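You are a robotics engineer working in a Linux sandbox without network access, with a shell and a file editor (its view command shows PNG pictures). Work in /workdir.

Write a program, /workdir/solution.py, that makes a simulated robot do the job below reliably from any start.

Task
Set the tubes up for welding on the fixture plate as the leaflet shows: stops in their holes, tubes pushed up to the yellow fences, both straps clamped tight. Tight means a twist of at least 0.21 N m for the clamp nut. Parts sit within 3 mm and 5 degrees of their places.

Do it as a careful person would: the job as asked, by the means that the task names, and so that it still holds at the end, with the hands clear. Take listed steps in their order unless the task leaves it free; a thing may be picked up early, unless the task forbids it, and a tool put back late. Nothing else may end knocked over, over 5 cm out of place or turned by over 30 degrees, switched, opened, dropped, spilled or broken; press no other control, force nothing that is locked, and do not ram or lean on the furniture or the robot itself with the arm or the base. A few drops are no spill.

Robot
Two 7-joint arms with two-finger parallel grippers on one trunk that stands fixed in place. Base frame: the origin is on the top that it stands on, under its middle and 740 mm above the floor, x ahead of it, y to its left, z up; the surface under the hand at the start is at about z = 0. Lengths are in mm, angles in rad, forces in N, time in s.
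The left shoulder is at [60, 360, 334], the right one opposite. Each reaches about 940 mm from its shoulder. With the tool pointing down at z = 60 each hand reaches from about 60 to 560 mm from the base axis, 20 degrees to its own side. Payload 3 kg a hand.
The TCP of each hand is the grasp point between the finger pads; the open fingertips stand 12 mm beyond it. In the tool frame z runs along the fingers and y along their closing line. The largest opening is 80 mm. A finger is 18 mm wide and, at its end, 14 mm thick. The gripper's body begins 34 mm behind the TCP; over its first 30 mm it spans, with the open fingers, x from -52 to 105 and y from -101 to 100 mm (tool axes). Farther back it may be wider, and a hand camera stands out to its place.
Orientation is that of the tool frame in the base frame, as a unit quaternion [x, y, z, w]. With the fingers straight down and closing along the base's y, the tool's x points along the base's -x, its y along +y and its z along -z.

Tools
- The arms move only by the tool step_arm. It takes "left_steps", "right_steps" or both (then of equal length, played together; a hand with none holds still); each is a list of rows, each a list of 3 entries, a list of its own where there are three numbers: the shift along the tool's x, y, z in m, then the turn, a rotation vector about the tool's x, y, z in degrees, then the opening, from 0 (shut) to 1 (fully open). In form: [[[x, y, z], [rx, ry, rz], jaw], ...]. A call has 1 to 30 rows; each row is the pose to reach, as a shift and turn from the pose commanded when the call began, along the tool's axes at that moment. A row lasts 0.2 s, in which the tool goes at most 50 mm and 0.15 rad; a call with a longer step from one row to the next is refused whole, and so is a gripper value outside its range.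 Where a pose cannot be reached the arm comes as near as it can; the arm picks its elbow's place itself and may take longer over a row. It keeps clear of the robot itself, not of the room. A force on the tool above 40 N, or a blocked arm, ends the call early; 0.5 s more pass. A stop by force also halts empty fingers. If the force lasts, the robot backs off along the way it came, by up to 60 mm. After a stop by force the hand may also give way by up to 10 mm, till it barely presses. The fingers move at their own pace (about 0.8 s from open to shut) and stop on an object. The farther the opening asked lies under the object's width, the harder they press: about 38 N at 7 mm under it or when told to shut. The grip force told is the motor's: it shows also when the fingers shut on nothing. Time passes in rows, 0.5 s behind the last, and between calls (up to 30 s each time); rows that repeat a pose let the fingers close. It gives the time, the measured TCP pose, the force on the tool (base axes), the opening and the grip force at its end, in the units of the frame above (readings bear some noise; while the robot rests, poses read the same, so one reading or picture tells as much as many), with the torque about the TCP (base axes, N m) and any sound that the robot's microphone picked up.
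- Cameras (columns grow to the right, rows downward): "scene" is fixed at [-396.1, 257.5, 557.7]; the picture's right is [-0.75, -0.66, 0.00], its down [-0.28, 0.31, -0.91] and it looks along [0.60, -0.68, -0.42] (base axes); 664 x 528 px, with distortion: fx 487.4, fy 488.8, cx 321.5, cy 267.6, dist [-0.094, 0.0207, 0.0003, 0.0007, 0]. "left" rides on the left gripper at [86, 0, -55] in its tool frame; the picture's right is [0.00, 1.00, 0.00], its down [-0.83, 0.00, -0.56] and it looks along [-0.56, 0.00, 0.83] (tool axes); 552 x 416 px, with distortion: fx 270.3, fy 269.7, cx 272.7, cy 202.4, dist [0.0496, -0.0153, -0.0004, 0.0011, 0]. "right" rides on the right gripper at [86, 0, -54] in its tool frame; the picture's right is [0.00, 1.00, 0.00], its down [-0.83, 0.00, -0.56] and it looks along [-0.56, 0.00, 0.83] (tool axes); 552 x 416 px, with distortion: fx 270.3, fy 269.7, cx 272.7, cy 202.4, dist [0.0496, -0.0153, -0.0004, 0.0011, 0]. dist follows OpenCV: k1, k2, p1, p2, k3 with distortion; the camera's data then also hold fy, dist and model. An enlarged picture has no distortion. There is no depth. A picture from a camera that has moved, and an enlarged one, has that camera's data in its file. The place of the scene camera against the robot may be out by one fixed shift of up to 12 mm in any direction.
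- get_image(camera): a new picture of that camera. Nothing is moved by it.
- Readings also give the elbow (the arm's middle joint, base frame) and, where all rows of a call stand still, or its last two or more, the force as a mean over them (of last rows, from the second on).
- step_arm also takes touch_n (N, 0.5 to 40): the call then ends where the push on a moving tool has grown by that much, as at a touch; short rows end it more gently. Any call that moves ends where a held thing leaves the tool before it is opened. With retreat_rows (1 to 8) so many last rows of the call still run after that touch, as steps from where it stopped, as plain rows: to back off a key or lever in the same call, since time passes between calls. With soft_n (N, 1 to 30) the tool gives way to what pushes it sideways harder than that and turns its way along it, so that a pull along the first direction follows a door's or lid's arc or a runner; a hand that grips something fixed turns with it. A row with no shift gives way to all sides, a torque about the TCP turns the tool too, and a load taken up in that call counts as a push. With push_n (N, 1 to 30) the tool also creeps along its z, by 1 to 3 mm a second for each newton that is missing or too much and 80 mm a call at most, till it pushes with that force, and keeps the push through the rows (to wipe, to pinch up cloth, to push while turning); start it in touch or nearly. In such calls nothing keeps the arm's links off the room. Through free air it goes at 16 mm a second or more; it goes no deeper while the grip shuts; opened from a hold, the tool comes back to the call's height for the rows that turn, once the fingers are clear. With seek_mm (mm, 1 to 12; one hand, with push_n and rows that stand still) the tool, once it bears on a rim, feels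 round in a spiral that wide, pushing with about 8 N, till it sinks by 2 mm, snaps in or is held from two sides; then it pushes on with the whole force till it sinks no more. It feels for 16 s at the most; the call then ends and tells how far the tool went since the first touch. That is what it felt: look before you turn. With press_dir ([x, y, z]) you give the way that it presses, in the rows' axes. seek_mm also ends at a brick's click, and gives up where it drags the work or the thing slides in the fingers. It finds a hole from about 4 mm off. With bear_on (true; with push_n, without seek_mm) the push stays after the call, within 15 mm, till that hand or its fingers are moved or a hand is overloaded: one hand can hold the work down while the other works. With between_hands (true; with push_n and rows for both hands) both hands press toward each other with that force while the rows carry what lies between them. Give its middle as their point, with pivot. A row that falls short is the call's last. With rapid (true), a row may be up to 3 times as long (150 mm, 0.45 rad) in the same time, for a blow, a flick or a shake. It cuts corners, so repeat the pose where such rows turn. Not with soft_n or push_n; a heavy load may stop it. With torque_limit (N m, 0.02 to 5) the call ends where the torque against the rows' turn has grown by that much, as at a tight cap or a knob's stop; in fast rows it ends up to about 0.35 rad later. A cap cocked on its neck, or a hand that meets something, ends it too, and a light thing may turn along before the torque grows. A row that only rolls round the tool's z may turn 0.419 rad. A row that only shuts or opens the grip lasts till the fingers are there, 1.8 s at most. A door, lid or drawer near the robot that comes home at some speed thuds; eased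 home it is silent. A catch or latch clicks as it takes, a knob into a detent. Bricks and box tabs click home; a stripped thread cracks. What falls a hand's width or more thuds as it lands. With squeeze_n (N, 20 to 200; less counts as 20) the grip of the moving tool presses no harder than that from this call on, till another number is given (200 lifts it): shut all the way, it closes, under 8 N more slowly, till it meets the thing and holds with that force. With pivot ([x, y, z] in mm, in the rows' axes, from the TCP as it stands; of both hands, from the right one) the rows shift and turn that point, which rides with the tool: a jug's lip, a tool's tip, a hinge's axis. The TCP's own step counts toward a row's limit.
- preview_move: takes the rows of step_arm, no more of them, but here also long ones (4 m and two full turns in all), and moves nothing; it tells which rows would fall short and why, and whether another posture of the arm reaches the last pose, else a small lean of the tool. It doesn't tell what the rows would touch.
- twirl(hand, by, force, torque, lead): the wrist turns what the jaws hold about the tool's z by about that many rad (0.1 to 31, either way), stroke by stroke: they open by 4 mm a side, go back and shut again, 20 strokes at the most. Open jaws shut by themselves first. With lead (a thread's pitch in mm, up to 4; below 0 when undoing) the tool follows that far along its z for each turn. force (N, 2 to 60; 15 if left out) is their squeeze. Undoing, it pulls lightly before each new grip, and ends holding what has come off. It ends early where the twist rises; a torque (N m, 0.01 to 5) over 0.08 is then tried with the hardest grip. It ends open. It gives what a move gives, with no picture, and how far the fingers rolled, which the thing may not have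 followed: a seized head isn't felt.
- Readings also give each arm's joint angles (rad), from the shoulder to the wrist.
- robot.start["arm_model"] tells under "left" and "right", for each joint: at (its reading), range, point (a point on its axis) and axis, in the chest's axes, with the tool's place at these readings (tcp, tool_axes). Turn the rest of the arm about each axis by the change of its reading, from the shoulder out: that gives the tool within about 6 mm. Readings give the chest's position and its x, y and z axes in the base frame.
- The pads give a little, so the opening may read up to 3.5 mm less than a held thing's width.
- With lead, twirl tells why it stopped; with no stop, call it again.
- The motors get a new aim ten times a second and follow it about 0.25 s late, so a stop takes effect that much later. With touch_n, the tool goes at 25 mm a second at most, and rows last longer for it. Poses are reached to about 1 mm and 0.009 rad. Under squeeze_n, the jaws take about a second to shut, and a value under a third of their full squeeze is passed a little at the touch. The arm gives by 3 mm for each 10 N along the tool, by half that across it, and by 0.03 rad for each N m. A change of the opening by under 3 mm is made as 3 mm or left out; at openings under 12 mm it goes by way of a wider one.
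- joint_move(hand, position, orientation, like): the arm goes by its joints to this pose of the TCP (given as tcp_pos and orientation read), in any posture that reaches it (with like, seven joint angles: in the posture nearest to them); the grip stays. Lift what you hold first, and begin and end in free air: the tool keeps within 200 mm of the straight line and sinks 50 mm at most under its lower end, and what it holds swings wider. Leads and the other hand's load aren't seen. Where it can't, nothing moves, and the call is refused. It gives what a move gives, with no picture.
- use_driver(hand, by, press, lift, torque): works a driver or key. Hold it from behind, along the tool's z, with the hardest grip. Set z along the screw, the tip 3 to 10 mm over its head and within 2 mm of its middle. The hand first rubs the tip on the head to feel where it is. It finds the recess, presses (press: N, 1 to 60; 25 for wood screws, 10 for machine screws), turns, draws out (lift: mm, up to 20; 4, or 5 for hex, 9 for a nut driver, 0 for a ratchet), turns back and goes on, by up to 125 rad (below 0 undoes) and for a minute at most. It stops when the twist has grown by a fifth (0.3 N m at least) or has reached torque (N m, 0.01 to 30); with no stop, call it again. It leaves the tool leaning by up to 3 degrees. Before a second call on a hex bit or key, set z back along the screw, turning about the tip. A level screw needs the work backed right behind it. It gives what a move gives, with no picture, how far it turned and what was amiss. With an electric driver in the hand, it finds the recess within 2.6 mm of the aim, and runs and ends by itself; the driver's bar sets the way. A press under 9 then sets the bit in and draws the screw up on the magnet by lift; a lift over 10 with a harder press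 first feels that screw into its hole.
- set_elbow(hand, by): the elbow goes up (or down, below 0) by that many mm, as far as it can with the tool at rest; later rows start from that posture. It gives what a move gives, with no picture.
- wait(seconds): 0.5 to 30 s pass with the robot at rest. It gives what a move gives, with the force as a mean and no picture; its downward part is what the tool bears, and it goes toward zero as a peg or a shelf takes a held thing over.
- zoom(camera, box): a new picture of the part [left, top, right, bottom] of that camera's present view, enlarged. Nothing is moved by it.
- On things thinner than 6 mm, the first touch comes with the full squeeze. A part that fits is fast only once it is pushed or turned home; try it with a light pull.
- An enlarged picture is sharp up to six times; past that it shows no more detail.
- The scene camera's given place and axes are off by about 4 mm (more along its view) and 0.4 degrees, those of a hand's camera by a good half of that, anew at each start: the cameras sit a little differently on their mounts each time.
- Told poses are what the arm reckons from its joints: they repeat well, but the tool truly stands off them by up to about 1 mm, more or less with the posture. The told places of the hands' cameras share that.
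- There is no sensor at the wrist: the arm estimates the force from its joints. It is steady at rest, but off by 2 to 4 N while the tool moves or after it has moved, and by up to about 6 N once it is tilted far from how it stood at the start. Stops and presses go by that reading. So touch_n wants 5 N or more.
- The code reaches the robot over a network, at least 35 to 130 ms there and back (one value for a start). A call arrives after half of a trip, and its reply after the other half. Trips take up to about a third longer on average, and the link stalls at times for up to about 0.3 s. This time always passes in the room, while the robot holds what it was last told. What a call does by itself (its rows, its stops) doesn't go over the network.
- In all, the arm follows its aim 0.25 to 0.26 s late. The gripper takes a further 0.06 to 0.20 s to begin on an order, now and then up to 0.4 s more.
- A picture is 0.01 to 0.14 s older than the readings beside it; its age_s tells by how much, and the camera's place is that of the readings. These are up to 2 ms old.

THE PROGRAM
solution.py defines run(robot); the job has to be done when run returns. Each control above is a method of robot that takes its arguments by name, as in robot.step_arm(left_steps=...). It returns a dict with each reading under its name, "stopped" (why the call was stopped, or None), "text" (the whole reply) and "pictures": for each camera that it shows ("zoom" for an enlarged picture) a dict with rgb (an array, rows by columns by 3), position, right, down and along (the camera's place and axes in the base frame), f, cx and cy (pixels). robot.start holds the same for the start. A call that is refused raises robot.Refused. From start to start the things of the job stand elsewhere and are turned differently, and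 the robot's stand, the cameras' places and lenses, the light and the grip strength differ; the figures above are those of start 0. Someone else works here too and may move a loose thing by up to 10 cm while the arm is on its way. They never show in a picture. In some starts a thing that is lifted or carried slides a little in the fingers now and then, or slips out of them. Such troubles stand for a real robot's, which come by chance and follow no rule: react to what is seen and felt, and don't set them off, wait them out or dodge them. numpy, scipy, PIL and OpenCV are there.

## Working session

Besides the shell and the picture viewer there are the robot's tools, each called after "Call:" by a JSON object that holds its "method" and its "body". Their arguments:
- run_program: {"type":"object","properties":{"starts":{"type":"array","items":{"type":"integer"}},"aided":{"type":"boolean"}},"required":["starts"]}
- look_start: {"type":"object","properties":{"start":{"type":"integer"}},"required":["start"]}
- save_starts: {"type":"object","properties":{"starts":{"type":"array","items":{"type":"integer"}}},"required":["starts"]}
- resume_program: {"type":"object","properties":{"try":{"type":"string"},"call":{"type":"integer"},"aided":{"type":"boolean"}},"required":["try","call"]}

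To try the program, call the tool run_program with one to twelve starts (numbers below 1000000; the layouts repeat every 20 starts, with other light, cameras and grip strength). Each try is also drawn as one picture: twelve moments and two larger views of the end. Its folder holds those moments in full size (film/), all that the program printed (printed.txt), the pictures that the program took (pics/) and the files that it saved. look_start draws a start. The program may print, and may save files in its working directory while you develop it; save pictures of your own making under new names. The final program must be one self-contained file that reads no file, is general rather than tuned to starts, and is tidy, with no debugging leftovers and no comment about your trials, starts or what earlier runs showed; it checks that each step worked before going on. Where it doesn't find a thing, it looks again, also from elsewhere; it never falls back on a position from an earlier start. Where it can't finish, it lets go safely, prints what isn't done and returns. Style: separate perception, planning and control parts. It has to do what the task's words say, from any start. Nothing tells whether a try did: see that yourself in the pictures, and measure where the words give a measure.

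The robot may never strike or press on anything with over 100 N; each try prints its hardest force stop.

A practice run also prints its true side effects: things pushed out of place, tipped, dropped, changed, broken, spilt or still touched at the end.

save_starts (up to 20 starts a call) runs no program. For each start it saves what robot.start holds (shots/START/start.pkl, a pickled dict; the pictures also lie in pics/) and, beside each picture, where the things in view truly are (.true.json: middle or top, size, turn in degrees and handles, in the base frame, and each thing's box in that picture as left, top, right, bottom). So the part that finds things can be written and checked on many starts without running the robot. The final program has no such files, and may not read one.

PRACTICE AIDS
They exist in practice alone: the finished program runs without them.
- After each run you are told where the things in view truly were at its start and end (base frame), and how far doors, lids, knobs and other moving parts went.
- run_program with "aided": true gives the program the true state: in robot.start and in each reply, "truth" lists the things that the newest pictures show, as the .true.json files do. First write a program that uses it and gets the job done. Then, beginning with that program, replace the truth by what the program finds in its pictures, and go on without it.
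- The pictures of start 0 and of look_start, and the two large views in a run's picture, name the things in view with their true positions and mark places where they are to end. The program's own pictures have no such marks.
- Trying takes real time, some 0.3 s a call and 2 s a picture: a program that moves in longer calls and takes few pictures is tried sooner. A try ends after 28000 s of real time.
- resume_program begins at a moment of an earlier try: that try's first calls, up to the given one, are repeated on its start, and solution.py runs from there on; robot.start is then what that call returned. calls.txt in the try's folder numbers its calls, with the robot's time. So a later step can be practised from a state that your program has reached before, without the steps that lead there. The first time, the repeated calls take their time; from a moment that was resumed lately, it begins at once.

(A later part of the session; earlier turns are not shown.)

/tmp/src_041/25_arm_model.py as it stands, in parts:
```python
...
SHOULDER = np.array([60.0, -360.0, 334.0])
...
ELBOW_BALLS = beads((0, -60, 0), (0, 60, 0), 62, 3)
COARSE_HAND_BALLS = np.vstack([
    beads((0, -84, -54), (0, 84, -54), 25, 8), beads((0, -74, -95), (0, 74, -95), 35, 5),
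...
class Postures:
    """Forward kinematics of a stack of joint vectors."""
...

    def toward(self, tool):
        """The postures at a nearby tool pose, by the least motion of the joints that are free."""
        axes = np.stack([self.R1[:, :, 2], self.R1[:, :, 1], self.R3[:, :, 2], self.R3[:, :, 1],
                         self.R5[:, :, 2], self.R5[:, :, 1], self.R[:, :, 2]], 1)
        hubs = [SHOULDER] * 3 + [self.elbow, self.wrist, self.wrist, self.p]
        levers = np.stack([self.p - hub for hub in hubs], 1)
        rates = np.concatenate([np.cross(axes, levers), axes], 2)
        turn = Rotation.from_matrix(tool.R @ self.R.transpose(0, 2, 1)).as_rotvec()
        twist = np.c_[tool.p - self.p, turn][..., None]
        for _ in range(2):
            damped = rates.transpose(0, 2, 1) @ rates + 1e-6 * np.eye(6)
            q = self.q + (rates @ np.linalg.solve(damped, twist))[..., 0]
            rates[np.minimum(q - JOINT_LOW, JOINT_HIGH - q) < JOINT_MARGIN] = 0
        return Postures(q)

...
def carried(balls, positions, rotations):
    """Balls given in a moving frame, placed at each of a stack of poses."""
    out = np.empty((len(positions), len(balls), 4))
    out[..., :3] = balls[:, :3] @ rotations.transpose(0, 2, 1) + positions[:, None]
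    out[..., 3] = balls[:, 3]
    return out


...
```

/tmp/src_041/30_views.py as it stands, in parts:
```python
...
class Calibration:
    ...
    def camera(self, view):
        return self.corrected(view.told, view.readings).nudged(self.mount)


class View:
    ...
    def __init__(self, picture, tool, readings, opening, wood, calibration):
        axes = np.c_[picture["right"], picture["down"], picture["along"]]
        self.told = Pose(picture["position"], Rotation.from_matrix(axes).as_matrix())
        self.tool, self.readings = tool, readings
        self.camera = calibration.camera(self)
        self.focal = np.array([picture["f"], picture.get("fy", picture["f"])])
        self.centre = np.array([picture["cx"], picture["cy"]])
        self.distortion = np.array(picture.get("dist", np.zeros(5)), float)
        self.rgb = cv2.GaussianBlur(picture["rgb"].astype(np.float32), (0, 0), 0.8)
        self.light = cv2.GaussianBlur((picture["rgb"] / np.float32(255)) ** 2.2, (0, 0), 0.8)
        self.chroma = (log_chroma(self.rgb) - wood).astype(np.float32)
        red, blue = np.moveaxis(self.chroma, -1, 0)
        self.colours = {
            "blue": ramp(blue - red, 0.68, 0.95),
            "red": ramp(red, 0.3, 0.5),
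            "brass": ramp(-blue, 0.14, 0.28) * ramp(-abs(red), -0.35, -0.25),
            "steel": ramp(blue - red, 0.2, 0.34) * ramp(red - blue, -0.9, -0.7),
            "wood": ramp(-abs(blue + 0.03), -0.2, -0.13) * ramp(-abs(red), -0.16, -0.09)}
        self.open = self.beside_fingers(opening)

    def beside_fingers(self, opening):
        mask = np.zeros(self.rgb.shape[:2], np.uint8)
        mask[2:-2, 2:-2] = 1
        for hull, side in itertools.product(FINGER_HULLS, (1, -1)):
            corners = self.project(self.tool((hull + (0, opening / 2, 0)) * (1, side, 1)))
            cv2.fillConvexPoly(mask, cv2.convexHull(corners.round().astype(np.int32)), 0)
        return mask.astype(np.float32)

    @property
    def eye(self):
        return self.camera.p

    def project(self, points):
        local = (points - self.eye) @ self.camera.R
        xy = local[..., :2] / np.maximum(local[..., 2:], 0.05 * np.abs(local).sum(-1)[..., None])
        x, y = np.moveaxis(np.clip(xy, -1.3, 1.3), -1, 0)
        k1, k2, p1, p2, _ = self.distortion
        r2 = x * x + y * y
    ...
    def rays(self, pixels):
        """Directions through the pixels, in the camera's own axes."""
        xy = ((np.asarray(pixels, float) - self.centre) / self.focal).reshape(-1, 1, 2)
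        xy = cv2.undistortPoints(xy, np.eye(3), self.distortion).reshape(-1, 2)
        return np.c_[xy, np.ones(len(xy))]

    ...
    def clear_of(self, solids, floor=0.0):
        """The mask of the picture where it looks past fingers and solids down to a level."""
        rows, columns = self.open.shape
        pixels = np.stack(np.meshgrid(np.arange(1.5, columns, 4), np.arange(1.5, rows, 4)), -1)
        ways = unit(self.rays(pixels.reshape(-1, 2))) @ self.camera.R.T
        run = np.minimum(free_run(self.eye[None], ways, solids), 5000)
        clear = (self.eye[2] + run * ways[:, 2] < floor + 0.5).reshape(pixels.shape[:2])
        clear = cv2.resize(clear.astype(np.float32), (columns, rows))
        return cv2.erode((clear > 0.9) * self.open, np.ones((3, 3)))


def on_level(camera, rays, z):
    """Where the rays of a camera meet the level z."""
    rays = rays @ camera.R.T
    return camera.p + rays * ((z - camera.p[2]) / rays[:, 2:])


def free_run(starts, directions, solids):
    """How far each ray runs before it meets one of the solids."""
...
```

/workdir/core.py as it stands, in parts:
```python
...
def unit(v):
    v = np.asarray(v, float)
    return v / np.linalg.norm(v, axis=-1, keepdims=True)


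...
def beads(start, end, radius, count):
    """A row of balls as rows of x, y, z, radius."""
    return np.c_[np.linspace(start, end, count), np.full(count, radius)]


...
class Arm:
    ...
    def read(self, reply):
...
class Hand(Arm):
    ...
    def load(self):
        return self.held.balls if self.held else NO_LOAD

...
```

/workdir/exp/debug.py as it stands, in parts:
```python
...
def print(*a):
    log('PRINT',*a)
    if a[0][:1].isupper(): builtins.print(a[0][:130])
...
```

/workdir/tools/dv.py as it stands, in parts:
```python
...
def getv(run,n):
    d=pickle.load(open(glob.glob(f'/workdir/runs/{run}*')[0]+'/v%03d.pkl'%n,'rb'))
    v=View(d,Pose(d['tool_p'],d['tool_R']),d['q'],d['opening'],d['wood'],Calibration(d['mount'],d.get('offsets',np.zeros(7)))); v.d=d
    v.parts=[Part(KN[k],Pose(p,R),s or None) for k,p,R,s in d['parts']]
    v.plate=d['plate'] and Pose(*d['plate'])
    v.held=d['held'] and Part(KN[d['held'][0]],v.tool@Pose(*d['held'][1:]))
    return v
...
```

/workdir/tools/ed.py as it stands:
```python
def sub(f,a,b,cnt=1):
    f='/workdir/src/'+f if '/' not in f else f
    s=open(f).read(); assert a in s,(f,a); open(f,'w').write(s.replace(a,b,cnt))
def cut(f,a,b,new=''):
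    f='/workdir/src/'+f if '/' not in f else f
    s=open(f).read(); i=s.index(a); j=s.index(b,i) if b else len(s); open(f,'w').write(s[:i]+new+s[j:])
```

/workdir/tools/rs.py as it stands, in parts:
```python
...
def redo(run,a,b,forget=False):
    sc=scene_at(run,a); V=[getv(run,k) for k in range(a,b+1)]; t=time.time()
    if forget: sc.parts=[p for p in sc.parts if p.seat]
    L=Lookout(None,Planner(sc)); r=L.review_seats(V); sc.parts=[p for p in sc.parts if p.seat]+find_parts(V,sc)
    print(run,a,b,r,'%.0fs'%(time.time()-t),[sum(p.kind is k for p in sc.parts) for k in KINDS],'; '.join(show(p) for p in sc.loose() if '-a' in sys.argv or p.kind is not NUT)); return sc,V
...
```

View /workdir/v/t.png

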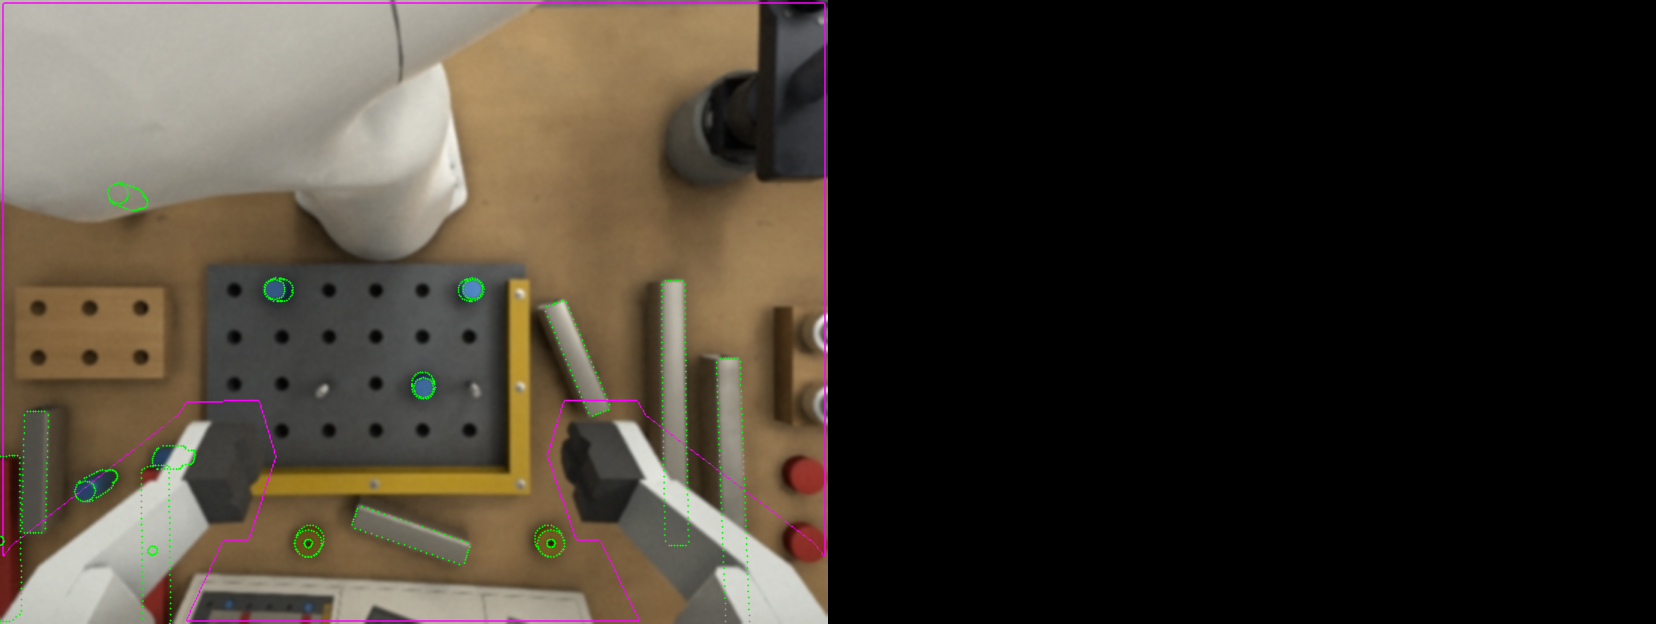

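```bash
cd /workdir && export OMP_NUM_THREADS=1 && cat > /tmp/e.py <<'EOF'
exec(open('tools/ed.py').read())
sub('src/30_views.py','''        self.open = self.beside_fingers(opening)
''','''        self.open = self.beside_fingers(opening) * self.mask_of(self.passes_arm)
''')
sub('src/30_views.py','''    @property
    def eye(self):''','''    def passes_arm(self, ways):
        """Which rays from the eye pass the arm's own shoulder and elbow."""
        balls = Postures(self.readings).upper_arm_balls()[0]
        offsets = balls[:, :3] - self.eye
        misses = (offsets ** 2).sum(1) - np.maximum(ways @ offsets.T, 0) ** 2
        return (misses > balls[:, 3] ** 2).all(1)

    def mask_of(self, test):
        """The mask of the picture where the directions of its rays pass a test."""
        rows, columns = self.rgb.shape[:2]
        pixels = np.stack(np.meshgrid(np.arange(1.5, columns, 4), np.arange(1.5, rows, 4)), -1)
        passed = test(unit(self.rays(pixels.reshape(-1, 2))) @ self.camera.R.T)
        coarse = passed.reshape(pixels.shape[:2]).astype(np.float32)
        return cv2.resize(coarse, (columns, rows)) > 0.9

    @property
    def eye(self):''')
cut('src/30_views.py','''        rows, columns = self.open.shape
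        pixels = np.stack(np.meshgrid''','''

def on_level(''','''        def reaches_floor(ways):
            run = np.minimum(free_run(self.eye[None], ways, solids), 5000)
            return self.eye[2] + run * ways[:, 2] < floor + 0.5
        return cv2.erode(self.mask_of(reaches_floor) * self.open, np.ones((3, 3)))
''')
sub('src/25_arm_model.py','''COARSE_HAND_BALLS = np''','''SHOULDER_BALLS = np.vstack([
    beads((0, -72, 0), (0, 72, 0), 62, 4), beads((0, 48, 50), (0, 0, 150), 62, 3),
    beads((0, 0, 195), (0, 0, 240), 62, 2)])
COARSE_HAND_BALLS = np''')
sub('src/25_arm_model.py','''    def toward(self, tool):''','''    def upper_arm_balls(self):
        return np.concatenate([carried(SHOULDER_BALLS, np.tile(SHOULDER, (len(self.q), 1)), self.R2),
                               carried(ELBOW_BALLS, self.elbow, self.R3)], 1)

    def toward(self, tool):''')
EOF
python3 /tmp/e.py; ./build.sh exp/debug.py; sed -n '/def clear_of/,/def on_level/p' src/30_views.py; python3 tools/lint.py; python3 tools/dv.py 041 14 15 19 25
```

```text
    def clear_of(self, solids, floor=0.0):
        """The mask of the picture where it looks past fingers and solids down to a level."""
        def reaches_floor(ways):
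            run = np.minimum(free_run(self.eye[None], ways, solids), 5000)
            return self.eye[2] + run * ways[:, 2] < floor + 0.5
        return cv2.erode(self.mask_of(reaches_floor) * self.open, np.ones((3, 3)))


def on_level(camera, rays, z):
1 long lines; max 101
```

View /workdir/v/t.png

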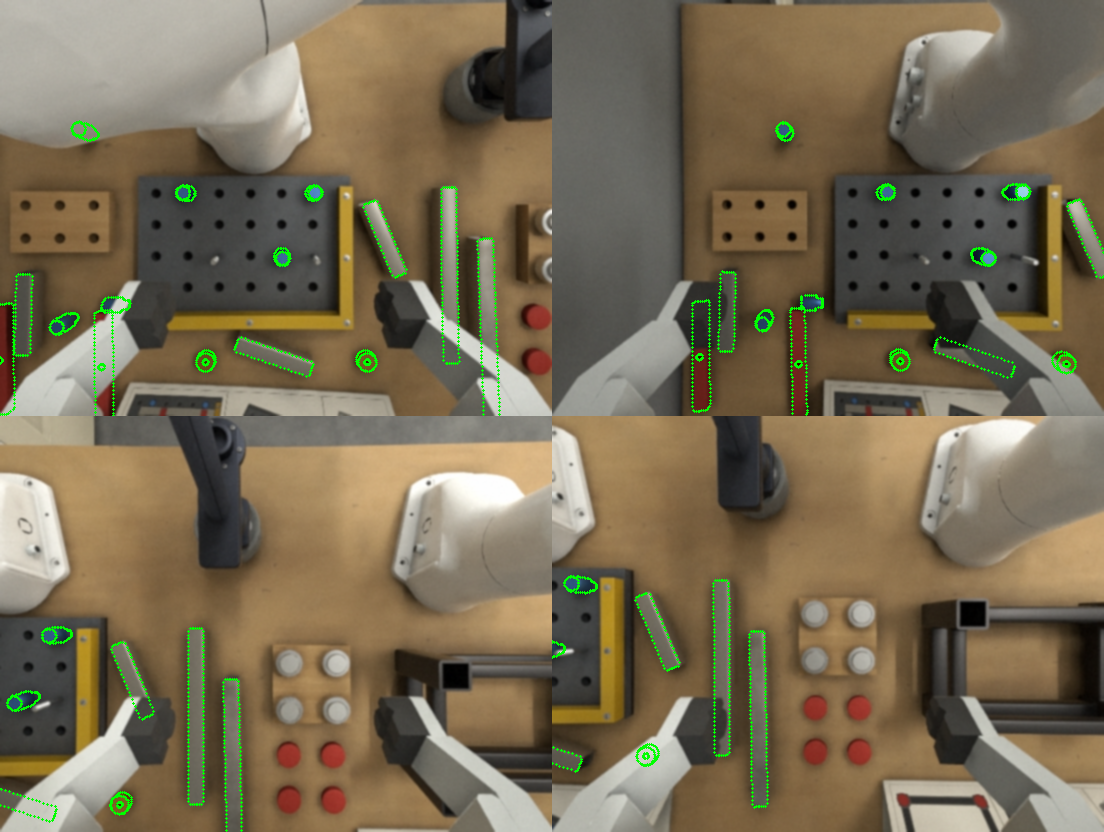

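```bash
cd /workdir && export OMP_NUM_THREADS=1 && cat > /tmp/e.py <<'EOF'
exec(open('tools/ed.py').read())
sub('src/25_arm_model.py','''        return np.concatenate([carried(SHOULDER_BALLS, np.tile(SHOULDER, (len(self.q), 1)), self.R2),
''','''        shoulder = np.tile(SHOULDER, (len(self.q), 1))
        return np.concatenate([carried(SHOULDER_BALLS, shoulder, self.R2),
''')
EOF
python3 /tmp/e.py; ./build.sh exp/debug.py; cat > /tmp/f.py <<'EOF'
import sys; sys.path.insert(0,'/workdir/tools')
from rs import *
import glob
L=[]
for run in ['041_start138','040_start120','040_start124','040_start130','040_start136','040_start138']:
    for n in range(1,len(glob.glob(f'/workdir/runs/{run}/v*.pkl'))+1):
        d=pickle.load(open(f'/workdir/runs/{run}/v{n:03d}.pkl','rb'))
        if d['tool_p'][2]<250: continue
        v=getv(run,n); m=v.mask_of(v.passes_arm); L.append((m.mean(),run,n,v,m))
L.sort(key=lambda x:x[0]); print([round(x[0],2) for x in L[:60]])
ims=[]
for _,run,n,v,m in L[:36:4]:
    im=v.rgb[...,::-1].clip(0,255).astype(np.uint8).copy(); cv2.drawContours(im,cv2.findContours(m.astype(np.uint8),1,1)[0],-1,(255,0,255),1); ims.append(im)
cv2.imwrite('/workdir/v/t.png',np.vstack([np.hstack(ims[k:k+3]) for k in (0,3,6)]))
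redo('041',14,19)
EOF
python3 /tmp/f.py
```

```text
[np.float64(0.64), np.float64(0.64), np.float64(0.64), np.float64(0.82), np.float64(0.82), np.float64(0.83), np.float64(0.97), np.float64(0.98), np.float64(0.98), np.float64(0.99), np.float64(0.99), np.float64(0.99), np.float64(1.0), np.float64(1.0), np.float64(1.0), np.float64(1.0), np.float64(1.0), np.float64(1.0), np.float64(1.0), np.float64(1.0), np.float64(1.0), np.float64(1.0), np.float64(1.0), np.float64(1.0), np.float64(1.0), np.float64(1.0), np.float64(1.0), np.float64(1.0), np.float64(1.0), np.float64(1.0), np.float64(1.0), np.float64(1.0), np.float64(1.0), np.float64(1.0), np.float64(1.0), np.float64(1.0), np.float64(1.0), np.float64(1.0), np.float64(1.0), np.float64(1.0), np.float64(1.0), np.float64(1.0), np.float64(1.0), np.float64(1.0), np.float64(1.0), np.float64(1.0), np.float64(1.0), np.float64(1.0), np.float64(1.0), np.float64(1.0), np.float64(1.0), np.float64(1.0), np.float64(1.0), np.float64(1.0), np.float64(1.0), np.float64(1.0), np.float64(1.0), np.float64(1.0), np.float64(1.0), np.float64(1.0)]
041 14 19 True 8s [6, 2, 3, 2, 2] stop[369, -656, 23] r-0 t0 y-0; stop[70, -623, 23] r0 t-0 y0; stop[345, -586, 12] r-0 t-90 y92; long [293, -53, 13] r-0 t-0 y0; long [374, 5, 13] r-0 t0 y1; short[423, -328, 13] r-0 t-0 y71; short[352, -715, 13] r0 t-0 y179; short[237, -153, 13] r-0 t0 y22; strap[430, -761, 6] r-0 t0 y1; strap[443, -603, 6] r0 t-0 y1
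```

View /workdir/v/t.png

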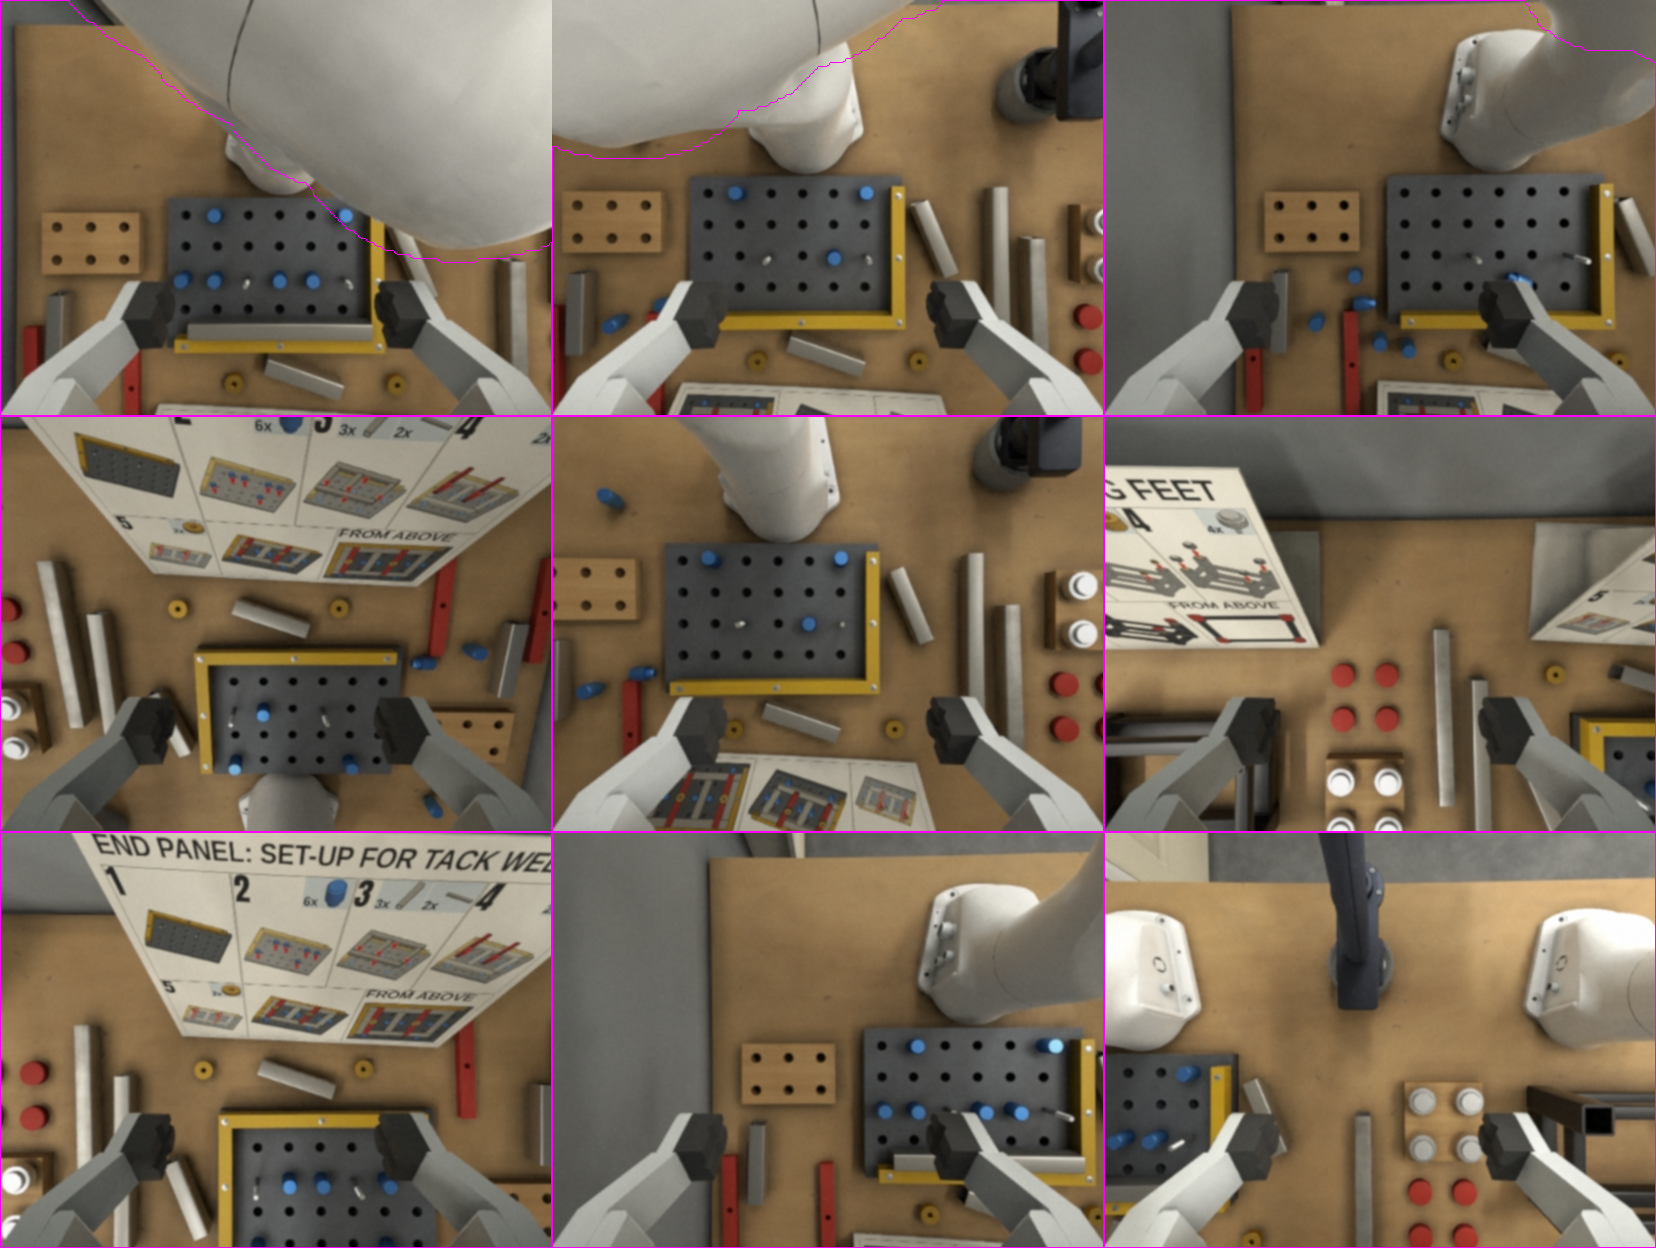

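```bash
cd /workdir && export OMP_NUM_THREADS=1; python3 tools/lint.py; (for L in 0 1 2 3 4 5 6 7 8 9; do timeout 280 python3 tools/mock.py $L 2>&1 | tail -1 | cut -c1-160; done > /tmp/m1.txt &  for L in 10 11 12 13 14 15 16 17 18 19; do timeout 280 python3 tools/mock.py $L 2>&1 | tail -1| cut -c1-160; done > /tmp/m2.txt; wait); cat /tmp/m1.txt /tmp/m2.txt
```

```text
0 long lines; max 0
0 OK 25s shove o66 (287,-464,39 y0 p0) c1.6; aside:strap; drag:short 24
1 OK 29s stL p0>p0 c5; aside:stop; stL p50>p-40 c3; shove o0 (270,-600,39 y90 p0) c0.5; shove o66 (295,-384,39 y180 p0) c3.2; strokes26
2 OK 28s shove o0 (270,-600,39 y90 p0) c0.5; shove o66 (295,-384,39 y180 p0) c3.2; drag:strap 100; strokes26
3 OK 53s aside:stop; rake the stop at (169, -373) by [ -0. -78.   0.] (276,-340,113 y0 p-5) c3.4; aside:long ; rake the stop at (81, -465) by [78.  0.  0.] (73,
4 OK 28s shove o66 (287,-564,39 y0 p0) c1.3; drag:short 120; drag:strap 80
5 OK 31s shove o0 (270,-600,39 y90 p0) c0.5; shove o66 (295,-384,39 y180 p0) c3.2; aside:strap; drag:short 80; strokes26
6 OK 27s shove o66 (287,-464,39 y0 p0) c1.6; drag:strap 36
7 OK 27s shove o66 (287,-464,39 y0 p0) c1.6; aside:strap; drag:short 37
8 OK 28s shove o66 (287,-464,39 y0 p0) c1.6; aside:strap; drag:short 37
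9 OK 24s shove o66 (287,-464,39 y0 p0) c1.6
10 OK 34s stL p-15>p-15 c7; aside:stop; stL p50>p-40 c3; shove o0 (270,-600,39 y90 p0) c0.5; shove o66 (295,-384,39 y180 p0) c3.2; aside:strap; drag:short 24; s
11 OK 25s shove o66 (287,-464,39 y0 p0) c1.6; aside:strap; drag:short 49
12 OK 34s shove o0 (270,-600,39 y90 p0) c0.5; shove o66 (295,-384,39 y180 p0) c3.2; aside:strap; drag:short 24; strokes26
13 OK 26s shove o66 (287,-464,39 y0 p0) c1.6; aside:strap; drag:short 37
14 OK 25s shove o66 (287,-464,39 y0 p0) c1.6; drag:short 64
15 OK 34s stL p0>p0 c3; aside:stop; stL p-34>p56 c5; shove o0 (270,-600,39 y90 p0) c0.5; shove o66 (295,-384,39 y180 p0) c3.2; drag:short 49; aside:strap; drag:
16 OK 34s shove o66 (287,-264,39 y180 p0) c1.7; aside:strap; drag:short 37
17 OK 28s shove o66 (287,-464,39 y0 p0) c1.6; aside:strap; drag:short 25
18 OK 46s stL p0>p0 c7; aside:stop; stL p54>p-36 c4; shove o0 (219,-630,39 y-90 p0) c0.9; shove o0 (255,-246,41 y-90 p-15) c3.7; shove o0 (262,-490,39 y-90 p0) 
19 OK 30s rake the stop at (137, -435) by [  -0. -128.    0.] (261,-425,113 y-12 p-5) c9.9; aside:long ; stL p0>p0 c3; aside:stop; stL p50>p-40 c3; shove o66 (2
```

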